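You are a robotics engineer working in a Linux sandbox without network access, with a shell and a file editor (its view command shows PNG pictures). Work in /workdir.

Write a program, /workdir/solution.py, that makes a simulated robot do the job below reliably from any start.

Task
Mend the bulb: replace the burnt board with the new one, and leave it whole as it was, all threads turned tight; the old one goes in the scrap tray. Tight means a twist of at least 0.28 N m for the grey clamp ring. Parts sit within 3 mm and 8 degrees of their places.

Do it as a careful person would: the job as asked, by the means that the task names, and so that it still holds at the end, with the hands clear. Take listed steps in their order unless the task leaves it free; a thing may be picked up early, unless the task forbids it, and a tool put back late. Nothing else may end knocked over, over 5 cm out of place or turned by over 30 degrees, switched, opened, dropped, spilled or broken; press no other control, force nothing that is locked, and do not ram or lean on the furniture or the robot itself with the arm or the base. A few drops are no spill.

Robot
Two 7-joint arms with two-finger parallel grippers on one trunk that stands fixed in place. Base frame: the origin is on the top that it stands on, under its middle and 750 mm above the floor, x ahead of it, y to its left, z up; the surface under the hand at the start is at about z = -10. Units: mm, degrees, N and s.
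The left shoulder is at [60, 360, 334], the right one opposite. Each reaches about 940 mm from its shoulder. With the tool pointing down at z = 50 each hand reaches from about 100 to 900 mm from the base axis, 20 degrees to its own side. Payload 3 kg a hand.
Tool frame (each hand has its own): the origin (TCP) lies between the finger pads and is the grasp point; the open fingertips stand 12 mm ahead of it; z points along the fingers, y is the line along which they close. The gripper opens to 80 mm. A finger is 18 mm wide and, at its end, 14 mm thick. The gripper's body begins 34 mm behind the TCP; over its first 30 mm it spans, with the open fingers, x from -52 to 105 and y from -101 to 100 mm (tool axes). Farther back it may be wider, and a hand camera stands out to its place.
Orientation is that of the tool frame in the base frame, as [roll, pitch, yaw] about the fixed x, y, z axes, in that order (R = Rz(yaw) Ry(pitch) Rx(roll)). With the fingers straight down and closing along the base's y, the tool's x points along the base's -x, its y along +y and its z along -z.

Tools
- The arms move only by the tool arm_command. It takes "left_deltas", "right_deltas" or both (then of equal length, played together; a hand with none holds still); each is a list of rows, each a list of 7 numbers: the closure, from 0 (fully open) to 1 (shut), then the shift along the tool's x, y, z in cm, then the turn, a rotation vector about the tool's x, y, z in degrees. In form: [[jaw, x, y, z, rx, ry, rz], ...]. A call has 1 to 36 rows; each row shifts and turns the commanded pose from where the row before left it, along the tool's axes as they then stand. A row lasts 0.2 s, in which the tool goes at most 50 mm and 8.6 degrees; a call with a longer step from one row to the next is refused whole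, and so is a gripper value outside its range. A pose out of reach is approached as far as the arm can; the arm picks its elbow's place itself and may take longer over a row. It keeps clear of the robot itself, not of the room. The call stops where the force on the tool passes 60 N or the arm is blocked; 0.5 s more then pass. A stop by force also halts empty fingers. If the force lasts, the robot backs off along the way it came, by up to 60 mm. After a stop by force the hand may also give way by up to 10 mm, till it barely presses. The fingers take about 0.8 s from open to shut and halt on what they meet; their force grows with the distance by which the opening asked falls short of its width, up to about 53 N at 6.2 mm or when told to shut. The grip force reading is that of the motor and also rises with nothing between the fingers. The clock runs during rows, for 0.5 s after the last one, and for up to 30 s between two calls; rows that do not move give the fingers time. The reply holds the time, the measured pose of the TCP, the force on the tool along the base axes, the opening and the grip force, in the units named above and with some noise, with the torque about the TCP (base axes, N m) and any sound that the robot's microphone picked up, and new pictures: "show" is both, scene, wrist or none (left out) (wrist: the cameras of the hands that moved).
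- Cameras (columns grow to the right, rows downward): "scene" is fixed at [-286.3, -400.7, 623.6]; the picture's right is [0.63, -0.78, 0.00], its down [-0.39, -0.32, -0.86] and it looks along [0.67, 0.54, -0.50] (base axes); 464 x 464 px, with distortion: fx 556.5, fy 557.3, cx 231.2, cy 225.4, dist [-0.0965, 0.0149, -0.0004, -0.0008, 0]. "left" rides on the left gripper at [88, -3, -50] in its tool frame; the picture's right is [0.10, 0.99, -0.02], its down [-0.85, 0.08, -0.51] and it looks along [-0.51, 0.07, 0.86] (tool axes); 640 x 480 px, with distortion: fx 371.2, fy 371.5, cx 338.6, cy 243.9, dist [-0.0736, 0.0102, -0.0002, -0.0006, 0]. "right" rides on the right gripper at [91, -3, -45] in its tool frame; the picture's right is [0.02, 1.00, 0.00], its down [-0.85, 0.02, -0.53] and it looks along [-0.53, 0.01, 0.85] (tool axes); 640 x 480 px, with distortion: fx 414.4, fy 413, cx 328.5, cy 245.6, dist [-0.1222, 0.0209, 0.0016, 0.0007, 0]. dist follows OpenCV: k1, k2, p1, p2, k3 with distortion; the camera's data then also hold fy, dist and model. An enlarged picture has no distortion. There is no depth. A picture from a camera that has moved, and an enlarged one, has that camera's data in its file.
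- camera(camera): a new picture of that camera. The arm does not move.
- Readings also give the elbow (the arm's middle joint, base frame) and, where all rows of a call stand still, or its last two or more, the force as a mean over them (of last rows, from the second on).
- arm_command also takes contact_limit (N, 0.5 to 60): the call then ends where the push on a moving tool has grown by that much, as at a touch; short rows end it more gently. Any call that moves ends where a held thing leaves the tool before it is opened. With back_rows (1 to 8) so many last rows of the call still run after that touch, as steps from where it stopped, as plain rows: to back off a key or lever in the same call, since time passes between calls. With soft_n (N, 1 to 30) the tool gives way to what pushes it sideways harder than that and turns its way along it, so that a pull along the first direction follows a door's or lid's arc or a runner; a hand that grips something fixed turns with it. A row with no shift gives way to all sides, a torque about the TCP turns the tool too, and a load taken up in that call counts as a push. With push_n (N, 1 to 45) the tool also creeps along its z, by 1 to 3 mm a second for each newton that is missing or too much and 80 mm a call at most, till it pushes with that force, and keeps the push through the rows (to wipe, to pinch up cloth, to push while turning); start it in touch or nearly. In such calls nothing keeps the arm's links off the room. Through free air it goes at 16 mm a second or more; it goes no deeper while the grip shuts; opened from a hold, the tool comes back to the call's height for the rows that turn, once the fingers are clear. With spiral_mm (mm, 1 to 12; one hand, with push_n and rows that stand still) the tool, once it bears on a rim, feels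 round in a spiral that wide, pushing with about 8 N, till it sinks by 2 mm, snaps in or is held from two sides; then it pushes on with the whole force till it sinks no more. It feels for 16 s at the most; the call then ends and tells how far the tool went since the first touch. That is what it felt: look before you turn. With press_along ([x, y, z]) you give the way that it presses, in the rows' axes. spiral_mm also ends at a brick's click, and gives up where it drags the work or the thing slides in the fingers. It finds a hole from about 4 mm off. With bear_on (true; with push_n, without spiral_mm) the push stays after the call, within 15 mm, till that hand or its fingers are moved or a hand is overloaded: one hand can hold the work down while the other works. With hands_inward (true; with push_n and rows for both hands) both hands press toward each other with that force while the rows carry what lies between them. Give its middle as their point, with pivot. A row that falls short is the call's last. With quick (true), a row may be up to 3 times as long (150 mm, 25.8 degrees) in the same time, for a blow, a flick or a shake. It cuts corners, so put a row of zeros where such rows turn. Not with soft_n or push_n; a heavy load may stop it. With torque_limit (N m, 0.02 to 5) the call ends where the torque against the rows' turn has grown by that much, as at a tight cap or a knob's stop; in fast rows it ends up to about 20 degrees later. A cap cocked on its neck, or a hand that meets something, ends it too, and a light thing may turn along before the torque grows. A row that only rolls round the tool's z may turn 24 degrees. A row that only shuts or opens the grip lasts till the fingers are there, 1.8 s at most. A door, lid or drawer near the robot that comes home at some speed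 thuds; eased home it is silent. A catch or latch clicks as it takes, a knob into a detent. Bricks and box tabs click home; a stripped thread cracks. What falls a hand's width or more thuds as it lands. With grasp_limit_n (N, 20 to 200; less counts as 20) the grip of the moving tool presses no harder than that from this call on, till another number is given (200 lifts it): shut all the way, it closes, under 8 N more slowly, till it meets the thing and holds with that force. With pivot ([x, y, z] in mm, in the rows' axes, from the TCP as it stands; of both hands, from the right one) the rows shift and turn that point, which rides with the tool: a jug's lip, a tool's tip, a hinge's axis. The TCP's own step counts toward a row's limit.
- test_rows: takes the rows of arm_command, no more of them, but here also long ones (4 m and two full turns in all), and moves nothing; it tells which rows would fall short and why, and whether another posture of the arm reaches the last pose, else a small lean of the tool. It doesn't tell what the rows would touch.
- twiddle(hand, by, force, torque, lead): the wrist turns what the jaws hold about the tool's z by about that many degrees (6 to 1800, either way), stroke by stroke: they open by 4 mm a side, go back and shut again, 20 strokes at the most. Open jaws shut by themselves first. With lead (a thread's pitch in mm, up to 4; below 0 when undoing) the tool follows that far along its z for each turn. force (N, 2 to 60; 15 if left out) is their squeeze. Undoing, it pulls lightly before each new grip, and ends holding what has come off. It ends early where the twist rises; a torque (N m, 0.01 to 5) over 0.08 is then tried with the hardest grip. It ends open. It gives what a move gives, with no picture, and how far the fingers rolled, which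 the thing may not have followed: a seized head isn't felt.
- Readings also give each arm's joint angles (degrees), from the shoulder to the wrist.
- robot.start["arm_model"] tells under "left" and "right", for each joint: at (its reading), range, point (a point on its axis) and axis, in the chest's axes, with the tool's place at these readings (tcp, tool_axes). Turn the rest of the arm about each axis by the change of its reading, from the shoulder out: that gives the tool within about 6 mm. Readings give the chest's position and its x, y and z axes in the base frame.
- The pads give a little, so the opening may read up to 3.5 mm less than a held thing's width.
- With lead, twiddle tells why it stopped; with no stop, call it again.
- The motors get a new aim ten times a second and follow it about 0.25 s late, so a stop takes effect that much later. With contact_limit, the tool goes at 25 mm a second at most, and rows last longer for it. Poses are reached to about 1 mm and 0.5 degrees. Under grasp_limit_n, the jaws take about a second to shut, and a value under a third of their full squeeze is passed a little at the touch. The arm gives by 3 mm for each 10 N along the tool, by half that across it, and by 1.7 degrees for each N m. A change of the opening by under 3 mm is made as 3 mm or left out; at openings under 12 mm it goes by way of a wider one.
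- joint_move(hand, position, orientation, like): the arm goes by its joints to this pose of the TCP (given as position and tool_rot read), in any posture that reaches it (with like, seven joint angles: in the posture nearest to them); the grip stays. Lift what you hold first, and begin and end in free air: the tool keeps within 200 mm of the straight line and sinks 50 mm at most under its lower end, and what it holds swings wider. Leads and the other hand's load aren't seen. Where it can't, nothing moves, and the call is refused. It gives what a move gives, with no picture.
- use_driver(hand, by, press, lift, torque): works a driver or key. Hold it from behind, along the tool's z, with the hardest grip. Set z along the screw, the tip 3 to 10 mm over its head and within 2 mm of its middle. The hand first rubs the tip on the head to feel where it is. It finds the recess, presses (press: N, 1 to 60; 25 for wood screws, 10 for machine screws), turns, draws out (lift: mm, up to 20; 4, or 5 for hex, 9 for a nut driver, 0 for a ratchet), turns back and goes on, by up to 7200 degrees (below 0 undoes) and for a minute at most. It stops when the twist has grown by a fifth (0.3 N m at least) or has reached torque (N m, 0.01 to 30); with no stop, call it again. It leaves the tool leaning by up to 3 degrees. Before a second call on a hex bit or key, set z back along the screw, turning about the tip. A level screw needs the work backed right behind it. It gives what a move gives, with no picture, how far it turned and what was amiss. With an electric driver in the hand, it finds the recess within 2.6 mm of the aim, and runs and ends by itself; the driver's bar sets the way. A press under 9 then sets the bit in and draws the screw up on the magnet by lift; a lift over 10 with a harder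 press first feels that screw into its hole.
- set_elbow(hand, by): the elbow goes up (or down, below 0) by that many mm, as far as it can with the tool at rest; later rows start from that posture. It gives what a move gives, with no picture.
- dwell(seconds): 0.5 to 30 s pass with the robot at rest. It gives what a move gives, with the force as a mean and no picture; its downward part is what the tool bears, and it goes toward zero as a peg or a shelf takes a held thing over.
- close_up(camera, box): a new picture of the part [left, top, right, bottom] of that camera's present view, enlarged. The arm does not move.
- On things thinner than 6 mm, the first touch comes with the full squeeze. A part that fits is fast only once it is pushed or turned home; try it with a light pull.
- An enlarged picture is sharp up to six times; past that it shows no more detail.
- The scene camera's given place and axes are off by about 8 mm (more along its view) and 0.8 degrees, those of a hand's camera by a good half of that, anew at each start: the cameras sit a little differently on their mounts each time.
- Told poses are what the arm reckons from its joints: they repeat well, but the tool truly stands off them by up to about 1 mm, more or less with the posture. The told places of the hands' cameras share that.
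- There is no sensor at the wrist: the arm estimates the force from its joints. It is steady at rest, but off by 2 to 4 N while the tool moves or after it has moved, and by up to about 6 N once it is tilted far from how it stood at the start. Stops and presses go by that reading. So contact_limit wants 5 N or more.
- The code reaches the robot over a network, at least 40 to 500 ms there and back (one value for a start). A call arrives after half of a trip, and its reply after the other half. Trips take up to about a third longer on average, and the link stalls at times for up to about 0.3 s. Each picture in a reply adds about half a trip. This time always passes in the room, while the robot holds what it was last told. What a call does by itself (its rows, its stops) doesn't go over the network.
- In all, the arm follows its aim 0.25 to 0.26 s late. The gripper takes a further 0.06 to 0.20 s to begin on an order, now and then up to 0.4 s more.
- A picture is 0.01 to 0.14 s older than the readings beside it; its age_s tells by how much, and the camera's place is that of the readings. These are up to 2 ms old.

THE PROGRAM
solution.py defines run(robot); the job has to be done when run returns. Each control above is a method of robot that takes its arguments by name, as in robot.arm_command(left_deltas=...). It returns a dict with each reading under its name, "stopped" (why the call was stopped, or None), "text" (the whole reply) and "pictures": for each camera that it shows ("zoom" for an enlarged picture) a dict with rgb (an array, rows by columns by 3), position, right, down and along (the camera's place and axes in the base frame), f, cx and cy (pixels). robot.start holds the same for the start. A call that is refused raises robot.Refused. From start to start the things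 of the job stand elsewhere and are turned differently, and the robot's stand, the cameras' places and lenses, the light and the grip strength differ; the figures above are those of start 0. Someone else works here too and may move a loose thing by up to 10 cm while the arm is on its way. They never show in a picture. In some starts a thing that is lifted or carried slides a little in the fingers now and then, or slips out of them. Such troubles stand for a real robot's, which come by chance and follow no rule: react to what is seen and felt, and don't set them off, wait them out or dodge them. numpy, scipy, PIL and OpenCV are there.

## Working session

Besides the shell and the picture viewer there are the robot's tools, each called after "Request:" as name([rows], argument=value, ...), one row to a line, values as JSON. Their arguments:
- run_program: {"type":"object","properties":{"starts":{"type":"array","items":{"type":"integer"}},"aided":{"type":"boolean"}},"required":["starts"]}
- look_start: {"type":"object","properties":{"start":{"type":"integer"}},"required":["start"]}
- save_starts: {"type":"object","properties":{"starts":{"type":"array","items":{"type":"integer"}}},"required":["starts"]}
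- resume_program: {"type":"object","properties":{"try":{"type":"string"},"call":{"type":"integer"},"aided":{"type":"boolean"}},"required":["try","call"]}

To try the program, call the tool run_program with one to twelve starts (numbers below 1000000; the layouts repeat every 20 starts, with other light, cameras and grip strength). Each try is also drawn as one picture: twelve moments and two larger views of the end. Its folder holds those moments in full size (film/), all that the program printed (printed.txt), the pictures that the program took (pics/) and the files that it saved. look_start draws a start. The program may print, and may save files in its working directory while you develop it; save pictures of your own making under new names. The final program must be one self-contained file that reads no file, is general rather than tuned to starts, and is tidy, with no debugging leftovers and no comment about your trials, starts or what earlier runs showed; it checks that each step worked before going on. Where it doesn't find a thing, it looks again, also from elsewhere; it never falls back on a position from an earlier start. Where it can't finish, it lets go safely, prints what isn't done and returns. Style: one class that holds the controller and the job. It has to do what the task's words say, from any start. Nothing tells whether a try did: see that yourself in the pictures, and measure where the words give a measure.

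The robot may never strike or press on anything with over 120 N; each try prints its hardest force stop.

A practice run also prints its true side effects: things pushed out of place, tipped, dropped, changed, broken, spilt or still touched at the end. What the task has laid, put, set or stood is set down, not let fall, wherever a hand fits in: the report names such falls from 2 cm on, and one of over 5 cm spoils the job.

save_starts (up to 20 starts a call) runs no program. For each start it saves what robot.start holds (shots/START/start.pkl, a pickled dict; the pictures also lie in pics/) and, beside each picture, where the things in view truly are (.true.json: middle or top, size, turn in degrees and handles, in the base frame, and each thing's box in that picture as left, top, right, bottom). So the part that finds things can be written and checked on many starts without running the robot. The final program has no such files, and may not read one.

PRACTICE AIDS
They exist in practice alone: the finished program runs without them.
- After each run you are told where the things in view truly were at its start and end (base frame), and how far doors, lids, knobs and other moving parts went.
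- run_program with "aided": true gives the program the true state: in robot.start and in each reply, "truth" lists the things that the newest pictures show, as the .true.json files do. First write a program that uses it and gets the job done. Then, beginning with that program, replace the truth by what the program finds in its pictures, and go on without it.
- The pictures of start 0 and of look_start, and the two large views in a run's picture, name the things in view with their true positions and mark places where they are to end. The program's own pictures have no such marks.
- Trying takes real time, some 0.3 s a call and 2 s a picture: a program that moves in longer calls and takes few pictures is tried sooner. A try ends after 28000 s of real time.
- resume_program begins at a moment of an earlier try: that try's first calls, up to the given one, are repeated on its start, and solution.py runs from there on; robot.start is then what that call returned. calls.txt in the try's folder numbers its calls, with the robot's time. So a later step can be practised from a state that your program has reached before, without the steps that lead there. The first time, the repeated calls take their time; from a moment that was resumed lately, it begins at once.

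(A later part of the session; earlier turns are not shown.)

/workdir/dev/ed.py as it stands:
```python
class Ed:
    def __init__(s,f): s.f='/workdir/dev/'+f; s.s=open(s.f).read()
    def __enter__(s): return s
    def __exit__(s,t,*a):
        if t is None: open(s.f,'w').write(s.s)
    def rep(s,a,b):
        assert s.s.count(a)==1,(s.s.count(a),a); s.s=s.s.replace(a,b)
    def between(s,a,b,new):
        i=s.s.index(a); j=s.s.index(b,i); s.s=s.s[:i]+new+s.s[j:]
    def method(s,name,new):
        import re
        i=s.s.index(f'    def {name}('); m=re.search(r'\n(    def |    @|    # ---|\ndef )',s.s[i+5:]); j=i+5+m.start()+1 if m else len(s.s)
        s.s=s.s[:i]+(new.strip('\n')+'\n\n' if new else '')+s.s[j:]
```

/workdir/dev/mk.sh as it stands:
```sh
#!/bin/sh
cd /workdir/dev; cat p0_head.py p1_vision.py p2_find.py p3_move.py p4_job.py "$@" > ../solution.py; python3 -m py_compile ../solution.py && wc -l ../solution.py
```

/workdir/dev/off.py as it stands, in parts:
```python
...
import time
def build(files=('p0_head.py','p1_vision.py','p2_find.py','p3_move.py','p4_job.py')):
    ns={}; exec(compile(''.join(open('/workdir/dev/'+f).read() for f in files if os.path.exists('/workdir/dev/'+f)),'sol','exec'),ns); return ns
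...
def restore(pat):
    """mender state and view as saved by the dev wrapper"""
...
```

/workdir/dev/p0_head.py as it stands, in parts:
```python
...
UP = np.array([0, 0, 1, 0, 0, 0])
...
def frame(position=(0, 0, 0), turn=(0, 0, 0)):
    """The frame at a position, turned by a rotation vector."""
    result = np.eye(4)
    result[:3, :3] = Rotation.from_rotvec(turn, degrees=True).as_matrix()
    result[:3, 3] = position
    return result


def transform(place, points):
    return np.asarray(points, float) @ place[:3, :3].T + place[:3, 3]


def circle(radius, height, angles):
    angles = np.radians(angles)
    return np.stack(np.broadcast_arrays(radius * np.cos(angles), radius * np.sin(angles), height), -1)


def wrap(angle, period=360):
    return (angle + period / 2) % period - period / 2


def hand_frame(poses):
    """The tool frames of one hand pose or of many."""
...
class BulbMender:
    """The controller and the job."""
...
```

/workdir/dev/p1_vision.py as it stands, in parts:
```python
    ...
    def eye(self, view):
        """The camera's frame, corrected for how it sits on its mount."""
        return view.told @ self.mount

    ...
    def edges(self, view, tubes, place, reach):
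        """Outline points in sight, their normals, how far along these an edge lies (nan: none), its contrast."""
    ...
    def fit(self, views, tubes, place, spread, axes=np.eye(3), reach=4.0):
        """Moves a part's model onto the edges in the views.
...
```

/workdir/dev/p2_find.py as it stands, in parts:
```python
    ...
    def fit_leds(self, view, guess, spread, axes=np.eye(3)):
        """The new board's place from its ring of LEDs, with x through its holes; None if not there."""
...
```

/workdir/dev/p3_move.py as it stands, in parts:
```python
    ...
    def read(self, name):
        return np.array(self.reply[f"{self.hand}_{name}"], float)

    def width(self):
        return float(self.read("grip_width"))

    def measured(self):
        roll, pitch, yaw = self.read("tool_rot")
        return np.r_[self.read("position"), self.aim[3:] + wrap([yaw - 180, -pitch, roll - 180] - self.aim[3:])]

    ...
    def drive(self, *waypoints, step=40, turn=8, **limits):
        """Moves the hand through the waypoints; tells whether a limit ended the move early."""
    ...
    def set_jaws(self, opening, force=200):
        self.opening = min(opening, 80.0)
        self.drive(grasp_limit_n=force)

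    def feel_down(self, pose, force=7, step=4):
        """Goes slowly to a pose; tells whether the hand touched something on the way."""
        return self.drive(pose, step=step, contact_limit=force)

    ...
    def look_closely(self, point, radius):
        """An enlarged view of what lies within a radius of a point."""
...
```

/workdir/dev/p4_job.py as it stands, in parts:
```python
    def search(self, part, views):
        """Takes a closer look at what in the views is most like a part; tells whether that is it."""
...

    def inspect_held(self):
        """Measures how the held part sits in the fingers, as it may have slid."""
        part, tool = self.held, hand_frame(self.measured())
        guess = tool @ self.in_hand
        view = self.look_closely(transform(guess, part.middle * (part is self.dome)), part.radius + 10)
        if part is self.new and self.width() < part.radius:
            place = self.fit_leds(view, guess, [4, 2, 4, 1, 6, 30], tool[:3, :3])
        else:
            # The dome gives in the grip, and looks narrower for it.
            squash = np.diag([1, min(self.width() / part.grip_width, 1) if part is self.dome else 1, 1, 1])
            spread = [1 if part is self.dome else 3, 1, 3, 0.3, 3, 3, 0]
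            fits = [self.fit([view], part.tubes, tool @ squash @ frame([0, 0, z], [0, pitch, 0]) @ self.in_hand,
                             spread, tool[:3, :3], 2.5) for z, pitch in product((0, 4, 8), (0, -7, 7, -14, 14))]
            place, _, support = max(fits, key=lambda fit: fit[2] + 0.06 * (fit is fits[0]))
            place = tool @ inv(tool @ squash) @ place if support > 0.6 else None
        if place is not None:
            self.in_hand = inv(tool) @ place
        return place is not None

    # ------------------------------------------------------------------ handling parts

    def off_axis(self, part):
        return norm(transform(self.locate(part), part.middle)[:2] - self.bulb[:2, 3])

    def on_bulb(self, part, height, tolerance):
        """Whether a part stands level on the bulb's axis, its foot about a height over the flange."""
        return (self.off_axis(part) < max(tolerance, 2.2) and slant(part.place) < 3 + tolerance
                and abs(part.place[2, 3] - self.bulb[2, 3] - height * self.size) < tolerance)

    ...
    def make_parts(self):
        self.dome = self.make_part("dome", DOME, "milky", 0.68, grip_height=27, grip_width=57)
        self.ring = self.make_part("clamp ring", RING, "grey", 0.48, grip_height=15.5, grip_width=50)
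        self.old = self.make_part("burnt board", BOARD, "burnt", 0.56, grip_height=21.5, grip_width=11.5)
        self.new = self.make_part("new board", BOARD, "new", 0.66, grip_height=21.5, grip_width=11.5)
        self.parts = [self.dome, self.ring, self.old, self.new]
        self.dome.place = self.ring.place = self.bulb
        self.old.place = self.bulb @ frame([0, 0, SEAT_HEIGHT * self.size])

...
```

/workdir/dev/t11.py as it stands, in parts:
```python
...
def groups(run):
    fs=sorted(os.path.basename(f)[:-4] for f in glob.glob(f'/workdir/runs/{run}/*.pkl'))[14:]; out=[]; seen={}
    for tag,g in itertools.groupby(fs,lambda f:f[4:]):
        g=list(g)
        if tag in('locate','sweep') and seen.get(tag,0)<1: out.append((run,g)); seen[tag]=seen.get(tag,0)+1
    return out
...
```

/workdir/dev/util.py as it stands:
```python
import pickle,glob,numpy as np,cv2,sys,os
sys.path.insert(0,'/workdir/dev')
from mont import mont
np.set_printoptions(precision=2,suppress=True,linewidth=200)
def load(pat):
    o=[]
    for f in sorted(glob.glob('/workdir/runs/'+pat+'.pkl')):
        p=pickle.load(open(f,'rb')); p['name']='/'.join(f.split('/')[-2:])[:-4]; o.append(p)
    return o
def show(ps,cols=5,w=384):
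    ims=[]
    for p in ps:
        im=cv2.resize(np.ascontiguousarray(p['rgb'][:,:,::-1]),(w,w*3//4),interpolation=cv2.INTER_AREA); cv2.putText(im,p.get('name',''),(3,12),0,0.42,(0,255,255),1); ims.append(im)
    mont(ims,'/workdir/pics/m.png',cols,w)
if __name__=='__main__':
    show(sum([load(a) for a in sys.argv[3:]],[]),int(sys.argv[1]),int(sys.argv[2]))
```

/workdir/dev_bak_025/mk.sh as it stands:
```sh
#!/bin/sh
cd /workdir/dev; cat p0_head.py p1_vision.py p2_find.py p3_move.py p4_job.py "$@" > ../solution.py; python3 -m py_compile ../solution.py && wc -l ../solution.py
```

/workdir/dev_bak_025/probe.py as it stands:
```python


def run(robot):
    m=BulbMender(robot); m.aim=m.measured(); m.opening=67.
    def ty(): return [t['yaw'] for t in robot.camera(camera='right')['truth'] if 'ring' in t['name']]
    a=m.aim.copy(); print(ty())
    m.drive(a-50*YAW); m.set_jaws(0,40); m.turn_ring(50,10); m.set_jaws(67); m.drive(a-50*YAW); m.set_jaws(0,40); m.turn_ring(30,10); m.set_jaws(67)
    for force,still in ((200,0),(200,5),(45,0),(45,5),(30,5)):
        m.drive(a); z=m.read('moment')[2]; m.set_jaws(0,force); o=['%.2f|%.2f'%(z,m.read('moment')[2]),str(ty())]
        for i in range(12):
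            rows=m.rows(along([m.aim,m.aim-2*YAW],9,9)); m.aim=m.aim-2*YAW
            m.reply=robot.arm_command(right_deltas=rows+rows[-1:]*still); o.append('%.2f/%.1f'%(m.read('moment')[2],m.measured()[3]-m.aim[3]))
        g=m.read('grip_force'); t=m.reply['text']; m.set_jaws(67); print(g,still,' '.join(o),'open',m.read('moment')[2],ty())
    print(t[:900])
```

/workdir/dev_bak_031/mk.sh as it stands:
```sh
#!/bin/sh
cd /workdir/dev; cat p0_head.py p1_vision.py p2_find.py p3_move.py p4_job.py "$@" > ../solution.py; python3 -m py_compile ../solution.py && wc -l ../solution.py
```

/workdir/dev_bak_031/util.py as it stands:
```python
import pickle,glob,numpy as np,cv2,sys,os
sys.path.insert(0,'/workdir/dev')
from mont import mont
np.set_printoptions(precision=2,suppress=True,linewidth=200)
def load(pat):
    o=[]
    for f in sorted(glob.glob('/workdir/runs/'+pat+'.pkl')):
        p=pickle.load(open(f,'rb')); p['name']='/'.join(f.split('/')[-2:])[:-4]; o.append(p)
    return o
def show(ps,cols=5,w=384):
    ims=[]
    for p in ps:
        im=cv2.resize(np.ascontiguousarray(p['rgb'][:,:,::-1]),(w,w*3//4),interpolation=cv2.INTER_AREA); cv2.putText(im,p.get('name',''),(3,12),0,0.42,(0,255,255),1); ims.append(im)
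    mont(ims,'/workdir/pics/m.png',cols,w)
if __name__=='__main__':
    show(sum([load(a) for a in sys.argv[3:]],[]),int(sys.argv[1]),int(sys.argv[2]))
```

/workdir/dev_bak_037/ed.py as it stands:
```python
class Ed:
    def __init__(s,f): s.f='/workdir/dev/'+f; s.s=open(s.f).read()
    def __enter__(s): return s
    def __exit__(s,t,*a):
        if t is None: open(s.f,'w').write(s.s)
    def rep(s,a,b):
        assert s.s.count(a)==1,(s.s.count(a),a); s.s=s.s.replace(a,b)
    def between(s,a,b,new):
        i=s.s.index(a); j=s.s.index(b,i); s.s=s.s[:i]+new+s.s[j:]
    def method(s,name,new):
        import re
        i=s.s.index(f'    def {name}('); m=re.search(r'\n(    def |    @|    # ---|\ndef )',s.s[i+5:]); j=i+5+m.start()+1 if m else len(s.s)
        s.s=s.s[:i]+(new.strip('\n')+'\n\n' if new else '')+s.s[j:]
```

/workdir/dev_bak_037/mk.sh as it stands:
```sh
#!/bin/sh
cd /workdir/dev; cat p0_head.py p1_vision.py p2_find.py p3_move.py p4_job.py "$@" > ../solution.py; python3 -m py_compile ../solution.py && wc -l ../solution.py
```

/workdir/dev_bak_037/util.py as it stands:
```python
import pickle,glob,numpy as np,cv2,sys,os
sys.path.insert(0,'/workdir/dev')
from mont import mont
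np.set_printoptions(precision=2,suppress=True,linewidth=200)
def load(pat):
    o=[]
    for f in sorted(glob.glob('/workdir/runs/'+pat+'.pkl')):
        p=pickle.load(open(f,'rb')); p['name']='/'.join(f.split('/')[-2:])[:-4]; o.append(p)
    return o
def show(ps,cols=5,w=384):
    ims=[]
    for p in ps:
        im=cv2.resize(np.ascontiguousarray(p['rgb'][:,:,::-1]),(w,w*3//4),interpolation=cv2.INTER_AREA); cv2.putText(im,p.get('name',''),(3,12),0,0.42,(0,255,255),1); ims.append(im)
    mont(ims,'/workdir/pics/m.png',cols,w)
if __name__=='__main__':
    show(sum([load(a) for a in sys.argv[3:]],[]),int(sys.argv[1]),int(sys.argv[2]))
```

```bash
cd /workdir/dev; for r in ../runs/038*; do echo -n "$(basename $r) "; awk '/STEP fit_dome/{f=1} f&&/^HELD/{g=1} g&&/^LOWER/{exit} g' $r/log.txt | python3 -c "
import sys,re
L=sys.stdin.read().split('\n'); print(re.search(r'True (\[[^]]*\])',L[0])[1],[re.search(r'n\d+ (\[[^]]*\]).*F (\[[^]]*\]).* w (\S+ \S+)',l).groups() for l in L[2:] if ' w ' in l],re.search(r' w (\S+)',L[1])[1])" | tr -d "'"; done; cat probe.py | head -30
cat > ../solution.py <<'E'
import numpy as np
def run(robot):
    def see():
        r=robot.camera(camera='right')
        return [(t.get('yaw'),t['foot_top_z'][0]) for t in r.get('truth',[]) if 'ring' in t['name'] or 'dome' in t['name']]
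    def go(x,y,z,n=1,**k):
        return robot.arm_command(right_deltas=[[1,x/n/10,y/n/10,z/n/10,0,0,0]]*n+[[1,0,0,0,0,0,0]],**k)
    for i in range(9):
        r=go(0,0,1.4); print(r['right_position'],r['right_contact_force'],r['right_moment'][2],r['right_grip_width'],see())
    raise SystemExit(3)
E
```

```text
038_start71 [ 0.4  0.5 27.8] [([292.5, 77.5, 113.7], [-2.3, 0.3, 0.8], 55.7 39.8), ([293.0, 77.7, 100.6], [-0.8, 0.2, 1.1], 55.7 39.3)] 52.9
038_start73 [-0.  -0.1 26.4] [([279.9, 129.5, 116.4], [1.7, -0.6, 0.3], 55.2 33.3), ([279.7, 129.5, 106.9], [1.3, -3.4, 2.5], 55.2 33.0)] 52.6
038_start74 [-0.1  0.5 27.2] [([233.2, 157.5, 111.3], [1.1, 0.1, 2.3], 55.1 53.8), ([234.3, 158.1, 96.9], [2.8, 1.0, 2.5], 55.1 53.5)] 52.2
038_start75 [-1.4  0.1 29.5] [([311.5, 143.3, 118.9], [0.0, -0.7, 0.1], 60.6 39.9), ([311.8, 143.3, 109.1], [0.5, -0.3, -0.9], 60.6 40.7)] 58.4
038_start76 [-1.6  0.1 28.3] [([232.0, 147.1, 119.7], [2.6, 4.0, 2.8], 58.4 37.6), ([232.2, 147.7, 106.3], [2.6, 1.8, 2.8], 58.4 37.6)] 55.3
038_start77 [-0.3  0.1 25.4] [([330.1, 191.2, 113.7], [0.8, -2.0, -2.5], 54.0 40.8), ([330.3, 191.5, 102.8], [2.0, -1.5, -0.1], 54.0 40.8)] 50.0
038_start79 [-1.3  0.1 29.5] [([324.6, 73.5, 120.0], [1.0, -2.6, 3.3], 57.9 60.2), ([325.4, 73.5, 107.6], [2.0, -0.7, 1.3], 57.9 59.6)] 54.3
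038_start80 [-0.8  0.5 29. ] [([346.7, 75.8, 115.8], [-1.2, 2.9, 1.6], 59.6 48.6), ([347.0, 75.9, 105.0], [0.7, 1.9, 0.6], 59.6 48.1)] 55.6
038_start81 [-1.5  0.2 26.1] [([279.7, 244.0, 116.0], [2.1, -0.7, 0.3], 56.4 48.4), ([280.2, 244.2, 104.0], [2.1, -0.3, 1.7], 56.4 48.1)] 52.0
038_start82 [-1.2 -0.1 27.7] [([371.6, 115.8, 121.2], [-0.5, 0.3, 1.4], 57.2 37.4), ([372.8, 115.6, 109.3], [-2.1, 1.8, 2.1], 57.2 38.0)] 54.4
038_start83 [-0.   0.2 25.6] [([342.8, 142.3, 113.8], [-0.1, -0.3, -1.1], 53.5 48.5), ([342.4, 142.9, 100.6], [-0.7, -0.7, 0.1], 53.5 49.0)] 49.0
038_start84 [-0.8  0.2 29.7] [([213.0, 137.8, 125.6], [-0.9, 0.3, 1.5], 58.4 32.0), ([213.3, 137.6, 111.9], [-1.3, 0.6, 2.4], 58.4 32.1)] 56.1


def run(robot):
    np.set_printoptions(precision=1, suppress=True, linewidth=200)
    m=BulbMender(robot); m.opening=0; m.aim=np.array([314.3,73.3,106.8,120,-0.5,0]); m.aim=m.measured()
    def tr():
        c=robot.camera(camera='right')
        return [(*t['centre'][:2],t['foot_top_z'][0],t['tilt'],t['yaw']) for t in c.get('truth') or [] if 'ring' in t['name']][0]
    base=m.aim.copy(); m.set_jaws(0,25)
    for d in [(0,0.5),(-2,-1),(0,-4),(2,1),(3,-1),(-2,-3),(-2,1),(2,-3),(0,-1.5)]:
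        p=base+np.r_[d,0,0,0,0]
        m.drive(p)
        m.feel_down(p-22*UP,6,1.5)
        print(d,m.measured()[:3],m.read('grip_force'),tr())
        for k in range(2):
            t=m.reply['clock']
            m.reply=robot.arm_command(right_deltas=[[1,0,0,0,0,0,0]],push_n=8,spiral_mm=4); m.aim=m.measured()
            print('   ->',m.measured()[:3],tr(),'%.0fs'%(m.reply['clock']-t),(m.reply['stopped'] or '')[31:60])
        last=m.aim.copy()
        m.drive(m.aim+10*UP,step=3); m.aim=m.measured()
    m.feel_down(last-3*UP,6,1.5); m.set_jaws(68); print('open',m.measured()[:3],tr())
```

Request:
resume_program(try="038_start82", call=270, aided=true)

```text
start 82: the program did not end by itself; ended at 496 s after 18 calls; force stops 0; side effects: bulb dome is still touched; picture: runs/044_start82/film.png
truly, at the start (base frame, mm): new board middle [279.0, -21.0, 9.0], turned 95.0 degrees; white bulb dome middle [373.0, 116.0, 104.0], turned -88.0 degrees; scrap tray top [359.0, -54.0, 3.0], turned 91.0 degrees; leaflet middle [545.0, 39.0, 124.0], turned -92.0 degrees; scrap tray middle [359.0, -54.0, 11.0], turned 91.0 degrees
truly, at the end (base frame, mm): new board middle [373.0, 116.0, 96.0], turned 92.0 degrees; grey clamp ring middle [373.0, 116.0, 89.0], turned -40.0 degrees; white bulb dome middle [373.0, 116.0, 106.0], turned -84.0 degrees; burnt board middle [361.0, -51.0, 13.0], turned -108.0 degrees; scrap tray top [359.0, -54.0, 3.0], turned 91.0 degrees; leaflet middle [545.0, 39.0, 124.0], turned -92.0 degrees; scrap tray middle [359.0, -54.0, 11.0], turned 91.0 degrees
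[371.9, 116.0, 120.3] [-2.3, 0.8, 1.8] -0.08 57.2 [(-40.0, 80.0), (-88.0, 92.0)]
[371.7, 116.1, 118.5] [-2.3, 1.4, 1.3] -0.09 57.2 [(-40.0, 80.0), (-88.0, 91.0)]
[371.8, 115.5, 117.4] [-0.9, 1.3, 1.5] -0.03 57.2 [(-40.0, 80.0), (-88.0, 89.0)]
[371.7, 115.7, 116.0] [-0.2, -0.3, 2.5] -0.14 57.2 [(-40.0, 80.0), (-88.0, 88.0)]
[371.5, 115.8, 114.3] [-3.1, -0.1, 1.5] -0.03 57.2 [(-40.0, 80.0), (-88.0, 86.0)]
[371.5, 116.0, 113.3] [-3.2, 0.2, 1.8] -0.06 57.2 [(-40.0, 80.0), (-88.0, 85.0)]
[371.7, 115.8, 111.1] [-3.1, -0.1, 3.9] 0.08 56.9 [(-40.0, 80.0), (-84.0, 82.0)]
[371.4, 115.8, 110.0] [-2.7, 1.0, 3.1] 0.04 56.9 [(-40.0, 80.0), (-84.0, 81.0)]
[371.5, 115.9, 109.7] [-3.5, 1.1, 4.7] 0.03 56.9 [(-40.0, 80.0), (-84.0, 81.0)]
```

```bash
cd /workdir/dev; cat > probe.py <<'E'


def run(robot):
    np.set_printoptions(precision=1, suppress=True, linewidth=200)
    m=BulbMender(robot); m.opening=0; m.aim=m.measured()
    def tr():
        c=robot.camera(camera='right'); T={t['name'][-4:]:t for t in c['truth']}
        return np.array([T['dome']['yaw'],T['ring']['yaw'],T['dome']['foot_top_z'][0],T['dome']['tilt']])
    base=np.r_[372.8,115.7,108.9,0,0.4,0]; last=tr(); rng=np.random.default_rng(1)
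    for mode in ('drop','light','hard'):
        out=[]
        for k in range(24):
            p=base+np.r_[circle(1.1,0,rng.uniform(0,360)),0,0,0]
            try:
                m.drive(p+9*UP,step=3,grasp_limit_n=20 if mode=='light' else 45)
                if mode=='drop':
                    m.feel_down(p+4.5*UP,6,1.5); m.set_jaws(70)
                else: m.feel_down(p-10*UP,6,1.5)
            except RuntimeError as x: out.append('!'+str(x)[-90:-60])
            t=tr(); d=wrap(t-last); last=t; out.append('%d/%d'%(d[0],d[1])+(' z%d t%d'%(t[2],t[3]) if t[2]>82 or t[3]>1 else ''))
            if mode=='drop': m.drive(base,step=3); m.set_jaws(0,45)
            try: m.drive(m.aim+9*UP,step=3)
            except RuntimeError as x: out.append('!up')
        print(mode,', '.join(out))
    raise SystemExit(3)
E
./mk.sh probe.py
```

```text
1525 ../solution.py
```

Request:
resume_program(try="038_start82", call=270, aided=true)

```text
start 82: the program did not end by itself; ended at 926 s after 361 calls; force stops 0; side effects: bulb dome is still touched; picture: runs/045_start82/film.png
truly, at the start (base frame, mm): new board middle [279.0, -21.0, 9.0], turned 95.0 degrees; white bulb dome middle [373.0, 116.0, 104.0], turned -88.0 degrees; scrap tray top [359.0, -54.0, 3.0], turned 91.0 degrees; leaflet middle [545.0, 39.0, 124.0], turned -92.0 degrees; scrap tray middle [359.0, -54.0, 11.0], turned 91.0 degrees
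truly, at the end (base frame, mm): new board middle [373.0, 116.0, 96.0], turned 92.0 degrees; grey clamp ring middle [373.0, 116.0, 89.0], turned -35.0 degrees; white bulb dome middle [373.0, 116.0, 114.0], turned -79.0 degrees; burnt board middle [361.0, -51.0, 13.0], turned -108.0 degrees; scrap tray top [359.0, -54.0, 3.0], turned 91.0 degrees; leaflet middle [545.0, 39.0, 124.0], turned -92.0 degrees; scrap tray middle [359.0, -54.0, 11.0], turned 91.0 degrees
drop 2/0, 0/0, 0/0, -1/0, 1/0, 1/1, 1/0, 0/0, 1/0, -1/0, 1/0, 0/0, 1/0, 0/0, 2/1, 6/3, 1/0, -1/0, 2/0, 0/0, 0/0, -1/0, 0/0, -7/0
light -1/0 z80 t4, 3/0 z80 t3, 1/0 z80 t2, -1/0 z86 t2, -1/0 z81 t2, 1/0 z80 t3, 1/0, -2/0 z81 t3, 0/0 z81 t2, 0/0 z81 t2, 0/0 z81 t2, -1/0 z80 t3, 0/0 z80 t3, 0/0 z85 t3, 1/0 z85 t4, 0/0 z80 t4, 1/0 z81 t2, -1/0 z80 t2, 1/0 z81 t2, 0/0 z80 t2, -1/0 z80 t2, 0/0 z80 t2, 0/0 z80 t2, 0/0 z80 t2
hard 0/0, 0/0, 0/0, 0/0 z83 t2, 0/0, 0/0, 0/0, 0/0 z81 t2, 0/0 z81 t2, 0/0 z81 t2, 0/0 z81 t2, 0/0, 0/0, 0/0 z81 t2, 0/0, 0/0, 0/0, 0/0, 0/0, 0/0, 0/0, 0/0, 0/0, 0/0
```

```bash
cd /workdir/dev; cat > probe.py <<'E'


def run(robot):
    np.set_printoptions(precision=1, suppress=True, linewidth=200)
    m=BulbMender(robot); m.opening=0; m.aim=m.measured()
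    def tr():
        c=robot.camera(camera='right'); T={t['name'][-4:]:t for t in c['truth']}
        return np.array([T['dome']['yaw'],T['ring']['yaw'],T['dome']['foot_top_z'][0],T['dome']['tilt']])
    base=np.r_[372.8,115.7,108.9,0,0,0]; rng=np.random.default_rng(1); m.feel_down(np.r_[372.3,115.7,108.9,0,0.4,0],6,1.5)
    out={}; log=open('cyc.txt','w',buffering=1)
    for k in range(36):
        for mode in ('hard','light','drop'):
            p=base+np.r_[circle(1.1,0,k*50),0,rng.normal(0,.4),0]; o=out.setdefault(mode,[])
            try:
                m.set_jaws(70); m.drive(base,step=3); m.set_jaws(0,45); m.drive(m.aim+8*UP,step=2); m.drive(m.aim+30*UP,step=9)
                m.drive(p+38*UP,grasp_limit_n=20 if mode=='light' else 45); last=tr()
                m.feel_down(p+12*UP,9,5)
                if mode=='drop':
                    m.feel_down(p+4.5*UP,6,1.5); m.set_jaws(70)
                else: m.feel_down(p-10*UP,6,1.5)
            except RuntimeError as x: o.append('!'+str(x)[-90:-60])
            t=tr(); d=wrap(t-last); o.append('%d'%d[0]+('/%d'%d[1] if d[1] else '')+(' z%d t%d'%(t[2],t[3]) if t[2]>82 or t[3]>1 else ''))
            print(mode,k,(p-base)[:2],m.measured()-base,m.read('contact_force'),m.width(),last,t,file=log)
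    for mode,o in out.items(): print(mode,','.join(o))
    raise SystemExit(3)
E
./mk.sh probe.py
```

```text
1525 ../solution.py
```

Request:
resume_program(try="038_start82", call=270, aided=true)

```text
start 82: the program did not end by itself; ended at 2021 s after 1117 calls; force stops 0; side effects: the hand isn't clear of bulb dome; picture: runs/046_start82/film.png
truly, at the start (base frame, mm): new board middle [279.0, -21.0, 9.0], turned 95.0 degrees; white bulb dome middle [373.0, 116.0, 104.0], turned -88.0 degrees; scrap tray top [359.0, -54.0, 3.0], turned 91.0 degrees; leaflet middle [545.0, 39.0, 124.0], turned -92.0 degrees; scrap tray middle [359.0, -54.0, 11.0], turned 91.0 degrees
truly, at the end (base frame, mm): new board middle [373.0, 116.0, 96.0], turned 92.0 degrees; grey clamp ring middle [373.0, 116.0, 89.0], turned -26.0 degrees; white bulb dome middle [373.0, 116.0, 105.0], turned -47.0 degrees; burnt board middle [361.0, -51.0, 13.0], turned -108.0 degrees; scrap tray top [359.0, -54.0, 3.0], turned 91.0 degrees; leaflet middle [545.0, 39.0, 124.0], turned -92.0 degrees; scrap tray middle [359.0, -54.0, 11.0], turned 91.0 degrees
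hard 0,0,0,0 z83 t0,0,0,0,0,0,0,0,1 z81 t2,0,0,0,1 z81 t4,0,0,0,0,0,0 z80 t2,0 z81 t2,0,0,0,1,0,0,-1,0,0 z83 t0,-2,0,0 z81 t3,0
light -2 z81 t2,0 z81 t2,0,0 z80 t2,1,1,-2,0 z81 t2,1,0,0,2 z81 t2,0,-2,0 z80 t2,-1 z81 t3,0,0 z80 t3,0,0,1 z81 t2,0,1 z81 t3,0,0,1 z80 t2,0,0,-1 z80 t2,0,1 z80 t3,-1,-1,1,-1,0
drop 17,-2,0,0,1,-2,-1,-1,1,0,-1,0,2,0,-3,-5,-1,1,0,0,0,-3,0,0,0,-1,-1,0,8/14,-1,0,27,0,0,1,0
```

```bash
cd /workdir/dev; cat > t19.py <<'E'
from off import *
import re,collections
R=collections.defaultdict(list)
for f in sorted(glob.glob('/workdir/runs/0[23]*/log.txt')):
    if f.split('/')[-2]<'026': continue
    for l in open(f):
        g=re.match(r'HELD \d+ (.*) True \[(.*?)\] ax\[(.*?)\] yaw\S+ was \[(.*?)\] ax\[(.*?)\]',l)
        if g:
            a,b,c,d=[np.array(x.split(),float) for x in g.groups()[1:]]; h={'dome':27,'clamp ring':16,'new board':21}[g[1]]
            R[g[1]].append((f.split('/')[-2],np.r_[(a-c)[[0,2]],(b-d)[0],(a-c)[0]+np.radians((b-d)[0])*h]))
for k,v in R.items():
    A=np.array([x for _,x in v]); print(k,len(A),'dx dz dtilt dx@grip: median',np.median(A,0).round(2),'mad',(1.48*np.median(abs(A-np.median(A,0)),0)).round(2))
    print('  ',[(r[:3]+r[9:],*x.round(1).tolist()) for r,x in v if abs(x[0])>1.8 or abs(x[1])>2.2 or abs(x[2])>2.5])
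E
python3 t19.py
```

```text
new board 68 dx dz dtilt dx@grip: median [ 0.1   0.1  -0.2  -0.05] mad [0.3  0.3  0.3  0.26]
   [('02613', 0.2, 0.9, -4.0, -1.3), ('02640', 0.2, 8.8, 0.1, 0.2), ('0351104', 0.3, 3.4, -0.5, 0.1), ('0371113', 0.8, 1.0, -4.3, -0.8), ('03873', -0.1, 0.5, -3.5, -1.4)]
clamp ring 81 dx dz dtilt dx@grip: median [0.   0.2  0.2  0.06] mad [0.3  0.3  0.3  0.32]
   [('0271115', 0.7, -1.4, 15.3, 5.0), ('0271115', 1.5, -3.0, 14.9, 5.7), ('0271115', -0.8, 6.2, 4.7, 0.5), ('0271184', 0.2, 6.3, 0.2, 0.3), ('03555', 0.1, 4.0, 0.2, 0.2), ('03767', 0.2, 5.1, -0.2, 0.1), ('03871', -0.9, 4.9, 1.0, -0.6)]
dome 59 dx dz dtilt dx@grip: median [-0.7   0.8   0.3  -0.56] mad [0.59 0.89 0.3  0.77]
   [('03558', 2.9, -0.8, -5.3, 0.4), ('03558', 5.5, 5.8, -14.3, -1.2), ('03558', -8.3, -2.8, 15.5, -1.0), ('0361198', -1.4, -1.4, 4.7, 0.8), ('03767', -1.1, 2.4, 0.2, -1.0)]
```

```bash
cd /workdir/dev; cat > t20.py <<'E'
from off import *
from multiprocessing import Pool
def job(f):
    run,name=f.split('/')[-2:]
    if pickle.load(open(f,'rb'))['held']!='dome': return
    m,view=restore(run+'/'+name[:-4])[0]; part=m.dome; tool=view.tool; w=view.p['width']; out=[]
    for sq,spread,h in((1,[1,1,3,.3,3,3,0],0),(1,[.3,1,3,.3,3,3,.02],1),(0,[.3,1,3,.3,3,3,.03],1),(1.5,[.3,1,3,.3,3,3,.02],1)):
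        squash=np.diag([1,1+sq*min(w/part.grip_width-1,0),1,1]); G=frame([0,0,h*part.grip_height]); tubes=part.tubes-np.array([0,0,1,1,0])*h*part.grip_height
        place,g,s=m.fit([view],tubes,tool@squash@m.in_hand@G,spread,tool[:3,:3],2.5)
        P=inv(tool@squash)@place@inv(G); out.append([*(P-m.in_hand)[:3,3],*np.degrees(P-m.in_hand)[:2,2],100*(g-1),s])
    return out
if __name__=='__main__':
    A=np.array([o for o in Pool(2).map(job,sorted(glob.glob('/workdir/runs/03[5-8]*/*inspect_held*'))) if o]); np.set_printoptions(precision=2,suppress=True)
    print(len(A)); print(np.median(A,0)); print(1.48*np.median(abs(A-np.median(A,0)),0)); print(np.percentile(abs(A),90,axis=0))
E
python3 t20.py; python3 util.py 3 480 '038_start82/040*' '038_start76/*inspect_held*'
```

```text
43
[[-0.7   0.2   0.84  0.31 -0.    0.    1.  ]
 [-0.3   0.18  0.44  0.61 -0.01 -0.47  1.  ]
 [-0.81  0.18  2.47  1.73 -0.   -3.55  0.95]
 [ 0.35  0.17 -0.43 -0.68 -0.01  0.84  0.97]]
[[0.65 0.19 1.03 0.29 0.01 0.   0.  ]
 [0.21 0.16 0.62 0.46 0.02 0.64 0.  ]
 [0.35 0.27 1.09 0.79 0.02 1.11 0.08]
 [0.43 0.18 0.78 0.91 0.01 0.94 0.04]]
[[1.34 0.5  1.77 1.29 0.03 0.   1.  ]
 [0.83 0.55 1.19 1.69 0.04 1.3  1.  ]
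 [1.36 0.66 3.56 2.84 0.06 5.36 1.  ]
 [0.68 0.51 1.58 1.38 0.04 2.28 1.  ]]
```

View /workdir/pics/m.png

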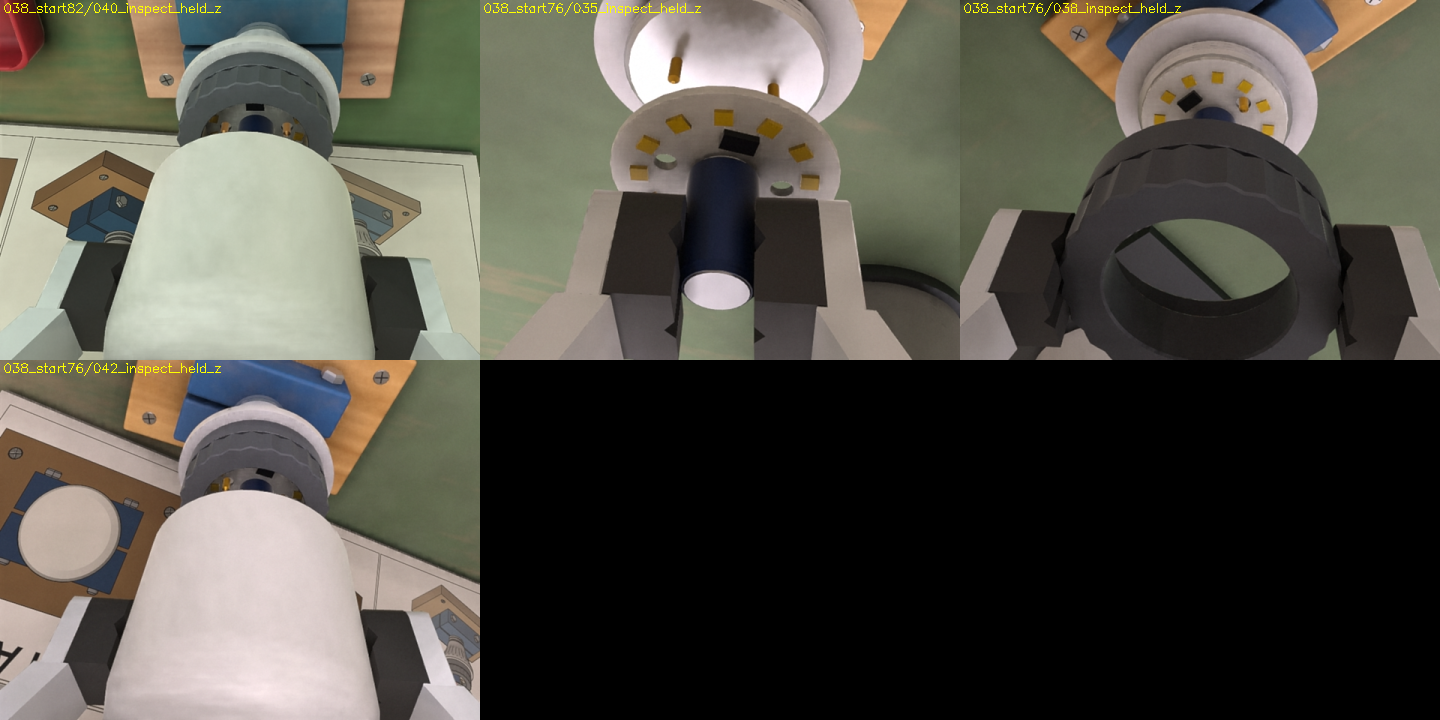

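```bash
cd /workdir/dev; python3 - <<'E'
s=open('t20.py').read()
s=s.replace("((1,[1,1,3,.3,3,3,0],0),(1,[.3,1,3,.3,3,3,.02],1),(0,[.3,1,3,.3,3,3,.03],1),(1.5,[.3,1,3,.3,3,3,.02],1))","((57.6,[.3,1,3,.3,3,3,.02],1),(58,[.3,1,3,.3,3,3,.02],1),(57.6,[.3,1,3,.3,3,3,.02],0),(58,[.3,1,3,.3,3,3,.02],0))").replace("1+sq*min(w/part.grip_width-1,0)","min(w/sq/m.size,1)")
open('t20.py','w').write(s)
E
python3 t20.py
```

```text
43
[[-0.07  0.16 -0.03  0.14 -0.01  0.11  1.  ]
 [ 0.11  0.18 -0.3  -0.21 -0.01  0.45  1.  ]
 [-0.    0.19 -0.06  0.19 -0.   -0.03  1.  ]
 [ 0.01  0.17 -0.18  0.08 -0.    0.54  1.  ]]
[[0.22 0.16 0.52 0.44 0.01 0.51 0.  ]
 [0.24 0.18 0.41 0.46 0.01 0.4  0.  ]
 [0.01 0.18 0.35 0.23 0.01 0.6  0.  ]
 [0.02 0.15 0.31 0.19 0.01 0.6  0.  ]]
[[0.4  0.59 0.87 0.84 0.04 1.03 1.  ]
 [0.45 0.61 1.02 0.94 0.03 1.43 1.  ]
 [0.03 0.55 0.81 0.51 0.03 1.21 1.  ]
 [0.04 0.52 0.83 0.5  0.03 1.78 1.  ]]
```

```bash
cd /workdir/dev; python3 - <<'E'
from ed import Ed
with Ed('p4_job.py') as e:
    e.method('inspect_held','''
    def inspect_held(self):
        """Measures how the held part sits in the fingers, as it may have slid."""
        part, tool = self.held, hand_frame(self.measured())
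        guess = tool @ self.in_hand
        view = self.look_closely(transform(guess, part.middle * (part is self.dome)), part.radius + 10)
        if part is self.new and self.width() < part.radius:
            place = self.fit_leds(view, guess, [4, 2, 4, 1, 6, 30], tool[:3, :3])
        else:
            place = self.fit_held(view, self.width())
        if place is not None:
            self.in_hand = inv(tool) @ place
        return place is not None

    def fit_held(self, view, width):
        """The held part's place from its outline; it may have sunk or swung between the pads. None if not seen."""
        part, tool, spread = self.held, view.tool, [3, 1, 3, 0.3, 3, 3, 0]
        if part is self.dome:
            # The dome gives in the grip, so its width in the picture says little about its distance.
            tool, spread = tool @ np.diag([1, min(width / part.grip_width, 1), 1, 1]), [0.3, 1, 3, 0.3, 3, 3, 0.02]
        grip = frame([0, 0, part.grip_height])
        tubes = part.tubes - np.multiply([0, 0, 1, 1, 0], part.grip_height)
        guesses = [tool @ frame([0, 0, sink], [0, swing, 0]) @ self.in_hand @ grip
                   for sink, swing in product((0, 4, 8), (0, -7, 7, -14, 14))]
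        fits = [self.fit([view], tubes, guess, spread, view.tool[:3, :3], 2.5) for guess in guesses]
        place, _, support = max(fits, key=lambda fit: fit[2] + 0.06 * (fit is fits[0]))
        return view.tool @ inv(tool) @ place @ inv(grip) if support > 0.6 else None
''')
    e.rep("grip_width=57)","grip_width=57.7)")
E
cat > t20.py <<'E'
from off import *
from multiprocessing import Pool
def job(f):
    run,name=f.split('/')[-2:]
    h=pickle.load(open(f,'rb'))['held']
    if h=='new board': return
    m,view=restore(run+'/'+name[:-4])[0]; out=[]; I=m.in_hand; rng=np.random.default_rng(len(f)+int(name[:3]))
    for d in (np.eye(4),frame([0,0,-rng.uniform(0,8)],[0,rng.uniform(-12,12),0])):
        m.in_hand=d@I; P=m.fit_held(view,view.p['width'])
        if P is None: print('none',run,name); return
        P=inv(view.tool)@P; out.append([*(P-I)[:3,3],*np.degrees(P-I)[:1,2]])
    return h,out,run
if __name__=='__main__':
    R=[o for o in Pool(2).map(job,sorted(glob.glob('/workdir/runs/03[5-8]*/*inspect_held*'))) if o]; np.set_printoptions(precision=2,suppress=True)
    for h in('dome','clamp ring'):
        A=np.array([o for k,o,r in R if k==h]); print(h,len(A)); print(np.median(A,0)); print(np.percentile(abs(A),90,axis=0)); print([(r,np.round(o,1).tolist()) for k,o,r in R if k==h and abs(np.array(o))[:,0].max()>1.2])
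E
python3 t20.py
```

```text
dome 43
[[-0.02  0.19 -0.08  0.06]
 [ 0.56  0.17 -0.02 -1.12]]
[[0.45 0.59 0.96 0.95]
 [1.93 0.58 0.98 4.41]]
[('035_start1083', [[-0.1, 0.2, 0.2, 0.2], [-1.7, 0.2, -0.1, 4.1]]), ('035_start58', [[1.2, -0.4, -1.5, -2.5], [3.3, -0.5, -0.9, -7.0]]), ('035_start58', [[0.5, -0.5, -0.3, -1.0], [2.4, -0.4, 0.5, -5.3]]), ('035_start58', [[-8.7, 1.4, -3.2, 15.6], [-8.3, 1.4, -4.2, 17.2]]), ('036_start1035', [[-0.3, 1.0, -0.1, 0.6], [-1.4, 1.0, 0.2, 2.6]]), ('036_start1070', [[0.0, 0.2, -0.3, -0.0], [-1.5, 0.1, -0.9, 3.2]]), ('036_start1198', [[0.2, -0.1, -1.1, -0.4], [-2.0, 0.1, -1.9, 4.5]]), ('036_start64', [[3.4, -1.0, -0.0, -7.1], [4.0, -0.9, -0.4, -8.2]]), ('037_start66', [[0.0, 0.2, 0.8, -0.1], [1.4, 0.1, 0.9, -2.6]]), ('038_start79', [[2.0, 0.1, 0.0, -4.1], [1.7, 0.1, 0.0, -3.4]]), ('038_start84', [[-0.2, 0.2, 0.3, 0.3], [1.3, 0.2, 0.5, -2.4]])]
clamp ring 43
[[-0.04  0.3   0.3   0.17]
 [ 0.01  0.29  0.19  0.21]]
[[0.67 0.61 0.7  0.74]
 [0.81 0.62 4.73 1.45]]
[('035_start57', [[-0.4, 0.2, -0.1, 0.7], [2.9, -0.5, -4.6, -13.3]]), ('035_start60', [[-0.4, -0.0, 0.6, 0.7], [1.5, -0.0, -8.3, -1.5]]), ('036_start65', [[0.2, 0.2, -0.3, 0.2], [2.6, -0.4, -5.7, -9.7]])]
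```

```bash
cd /workdir/dev; sed -i "s/if h=='new board': return/if h!='dome': return/; s/for h in('dome','clamp ring')/for h in('dome',)/" t20.py; for v in "0.3, 1, 3, 0.3, 3, 3, 0" "0.1, 1, 3, 0.3, 3, 3, 0.003" "0.1, 1, 3, 0.3, 1.5, 3, 0.003"; do sed -i -E "s/1, 1\]\), \[0\.[^]]*\]/1, 1]), [$v]/" p4_job.py; echo $v; python3 t20.py | cut -c1-600; done
```

```text
0.3, 1, 3, 0.3, 3, 3, 0
dome 43
[[ 0.1   0.17 -0.05 -0.17]
 [ 0.23  0.18 -0.06 -0.64]]
[[1.28 0.5  0.82 2.48]
 [1.53 0.59 0.79 3.78]]
[('035_start58', [[3.5, -0.5, -0.5, -7.5], [3.8, -0.5, -0.6, -8.1]]), ('035_start58', [[6.3, -0.4, 4.6, -14.2], [2.0, -0.5, 0.1, -4.3]]), ('035_start58', [[-7.6, 1.3, -2.7, 13.3], [-7.5, 1.4, -3.9, 15.6]]), ('036_start64', [[0.6, -0.4, -0.1, -1.1], [3.5, -1.0, -0.3, -7.2]]), ('037_start1054', [[1.2, 0.1, -0.1, -2.4], [1.5, 0.1, -0.1, -3.2]]), ('037_start1113', [[1.4, 0.2, -0.3, -2.7], [1.5, 0.2, -0.4, -2.8]]), ('038_start73', [[1.3, -0.0, -0.0, -2.5], [1.5, -0.1, -0.1, -3.1]])]
0.1, 1, 3, 0.3, 3, 3, 0.003
dome 43
[[ 0.1   0.17 -0.02 -0.19]
 [ 0.28  0.17 -0.09 -0.58]]
[[1.22 0.59 0.84 2.64]
 [1.47 0.59 0.84 3.75]]
[('035_start58', [[3.5, -0.5, -0.4, -7.5], [3.8, -0.5, -0.6, -8.2]]), ('035_start58', [[1.3, -0.5, 0.2, -2.9], [2.1, -0.4, 0.2, -4.8]]), ('035_start58', [[-7.7, 1.3, -2.6, 13.3], [-7.6, 1.4, -3.9, 15.7]]), ('036_start64', [[3.3, -1.0, -0.1, -6.8], [3.6, -1.0, -0.3, -7.2]]), ('037_start1054', [[1.1, 0.1, 0.0, -2.4], [1.5, 0.1, -0.0, -3.3]]), ('037_start1113', [[1.2, 0.2, -0.2, -2.7], [0.9, 0.2, -1.3, 0.7]]), ('038_start73', [[1.2, -0.1, 0.0, -2.5], [1.5, -0.1, -0.0, -3.1]])]
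0.1, 1, 3, 0.3, 1.5, 3, 0.003
dome 43
[[ 0.07  0.17 -0.05 -0.13]
 [ 0.81  0.17 -0.07 -1.8 ]]
[[0.84 0.59 0.85 1.79]
 [1.99 0.58 1.04 4.49]]
[('035_start58', [[3.4, -0.5, -0.4, -7.3], [4.1, -0.5, -0.5, -9.0]]), ('035_start58', [[0.6, -0.4, 0.1, -1.2], [4.6, -0.5, 1.8, -11.8]]), ('035_start58', [[-7.7, 1.3, -2.6, 13.4], [-7.5, 1.4, -3.9, 15.5]]), ('036_start64', [[3.3, -1.0, -0.1, -6.8], [4.3, -1.0, -0.3, -8.8]]), ('037_start1054', [[0.8, 0.2, 0.1, -1.8], [2.0, 0.1, -0.1, -4.5]]), ('037_start1113', [[0.8, 0.2, -0.1, -1.8], [1.4, 0.2, -0.3, -2.8]]), ('037_start1132', [[-0.4, -0.1, 0.1, 0.8], [-1.9, -0.2, 0.8, 4.3]]), ('037_start78', [[0.6, 0.0, -0.6, -1.3], [1.6, -0.1, -0.8, -3.3]]), ('038_start71', [[0.6, 0.4, 0.8, -1.2], [1.3, 0.4,
```

```bash
cd /workdir/dev; cat > t21.py <<'E'
from off import *
from multiprocessing import Pool
def job(f):
    run,name=f.split('/')[-2:]
    if pickle.load(open(f,'rb'))['held']!='dome': return
    m,view=restore(run+'/'+name[:-4])[0]; part=m.dome; tool=view.tool; w=view.p['width']; sy=w/58/m.size
    place,g,s=m.fit([view],part.tubes,tool@np.diag([1,sy,1,1])@m.in_hand,[1,1,3,.3,3,3,.02],tool[:3,:3],2.5)
    e=m.edges(view,part.tubes*g,place,0.5); e=e[abs(e[:,6])<.5]; P=transform(inv(tool),e[:,:3]+e[:,3:6]*e[:,6:7]); eye=transform(inv(tool),m.eye(view)[:3,3])
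    loc=transform(inv(place),e[:,:3]); side=loc[:,2]>.5; d=P-eye; c=m.in_hand[:3,3]
    def res(x):
        S=np.array([x[0],x[1]])*part.radius; o=(eye[:2]-c[:2]-[0,x[2]])/S; dd=d[:,:2]/S
        lim=(abs(o[0]*dd[:,1]-o[1]*dd[:,0])/norm(dd,axis=1)-1)*29-x[4]*(loc[:,2]-13)/26
        rim=(norm(o+dd*((c[2]+x[3]-eye[2])/d[:,2])[:,None],axis=1)-1)*22
        return np.where(side,lim,rim)
    r=least_squares(res,[1,sy,0,0,0],loss='soft_l1',f_scale=.1)
    return f'{run} w/D {sy:.3f} sx {r.x[0]:.3f} sy {r.x[1]:.3f} dy {r.x[2]:.2f} dz {r.x[3]:.2f} taper {r.x[4]:.2f} rms {r.fun.std():.2f}'
if __name__=='__main__':
    print('\n'.join(sorted((o for o in Pool(2).map(job,sorted(glob.glob('/workdir/runs/03[6-8]*/*inspect_held*'))) if o),key=lambda s:s.split()[2])))
E
python3 t21.py
```

```text
038_start83 w/D 0.905 sx 1.019 sy 0.914 dy 0.21 dz -0.46 taper 0.10 rms 0.03
038_start81 w/D 0.912 sx 0.919 sy 0.899 dy -0.00 dz 2.95 taper -5.82 rms 1.01
037_start72 w/D 0.914 sx 0.977 sy 0.923 dy 0.07 dz 0.30 taper -0.34 rms 1.07
038_start77 w/D 0.915 sx 1.014 sy 0.921 dy 0.02 dz -1.22 taper -0.02 rms 0.03
036_start64 w/D 0.923 sx 0.721 sy 0.932 dy 0.41 dz 5.51 taper -5.48 rms 0.26
036_start1198 w/D 0.924 sx 0.885 sy 0.938 dy 0.16 dz 0.58 taper -0.09 rms 0.09
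036_start63 w/D 0.924 sx 0.993 sy 0.939 dy 0.12 dz 1.38 taper -0.46 rms 1.04
037_start1077 w/D 0.924 sx 1.030 sy 0.938 dy 0.41 dz -0.49 taper 0.07 rms 0.03
037_start1113 w/D 0.927 sx 1.029 sy 0.946 dy 0.20 dz -0.81 taper -0.05 rms 0.05
037_start1054 w/D 0.928 sx 1.014 sy 0.947 dy 0.22 dz -0.04 taper 0.05 rms 0.03
037_start68 w/D 0.928 sx 1.021 sy 0.936 dy 0.23 dz -0.83 taper 0.04 rms 0.05
036_start1035 w/D 0.931 sx 0.985 sy 0.923 dy 0.83 dz 0.99 taper -5.68 rms 1.02
037_start70 w/D 0.931 sx 0.982 sy 0.937 dy 0.23 dz 0.81 taper -1.34 rms 1.46
038_start80 w/D 0.932 sx 1.016 sy 0.939 dy 0.37 dz 0.44 taper 0.03 rms 0.03
037_start1132 w/D 0.936 sx 1.280 sy 0.920 dy -0.62 dz -5.34 taper 1.41 rms 0.17
038_start79 w/D 0.936 sx 0.899 sy 0.914 dy 0.09 dz 3.40 taper -9.58 rms 3.14
037_start78 w/D 0.937 sx 0.992 sy 0.954 dy 0.11 dz -0.22 taper -0.06 rms 0.07
038_start73 w/D 0.937 sx 1.022 sy 0.955 dy -0.09 dz -0.25 taper 0.02 rms 0.02
038_start71 w/D 0.939 sx 1.011 sy 0.952 dy 0.45 dz 0.61 taper -0.03 rms 0.02
038_start76 w/D 0.944 sx 1.001 sy 0.952 dy 0.15 dz 0.47 taper -0.01 rms 0.03
036_start62 w/D 0.946 sx 1.022 sy 0.946 dy -0.04 dz -1.00 taper -0.01 rms 0.03
038_start74 w/D 0.946 sx 1.013 sy 0.948 dy 0.48 dz -0.62 taper 0.07 rms 0.03
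036_start61 w/D 0.949 sx 1.006 sy 0.953 dy 0.18 dz -0.32 taper 0.01 rms 0.06
037_start66 w/D 0.949 sx 1.005 sy 0.955 dy 0.17 dz 0.61 taper -0.03 rms 0.04
037_start67 w/D 0.949 sx 1.007 sy 0.951 dy 0.05 dz 0.58 taper -0.03 rms 0.01
038_start82 w/D 0.949 sx 1.022 sy 0.953 dy 0.02 dz -0.68 taper 0.07 rms 0.02
036_start1009 w/D 0.951 sx 1.005 sy 0.960 dy 0.24 dz -0.72 taper -0.01 rms 0.01
036_start1070 w/D 0.952 sx 0.966 sy 0.949 dy 0.09 dz 1.07 taper -4.52 rms 0.65
036_start65 w/D 0.954 sx 1.004 sy 0.953 dy 0.14 dz 0.47 taper 0.02 rms 0.02
037_start69 w/D 0.954 sx 1.003 sy 0.953 dy 0.50 dz -0.26 taper -0.04 rms 0.01
038_start75 w/D 0.956 sx 1.013 sy 0.958 dy 0.16 dz -0.89 taper 0.04 rms 0.02
038_start84 w/D 0.961 sx 1.000 sy 0.958 dy 0.18 dz -0.20 taper 0.00 rms 0.03
```

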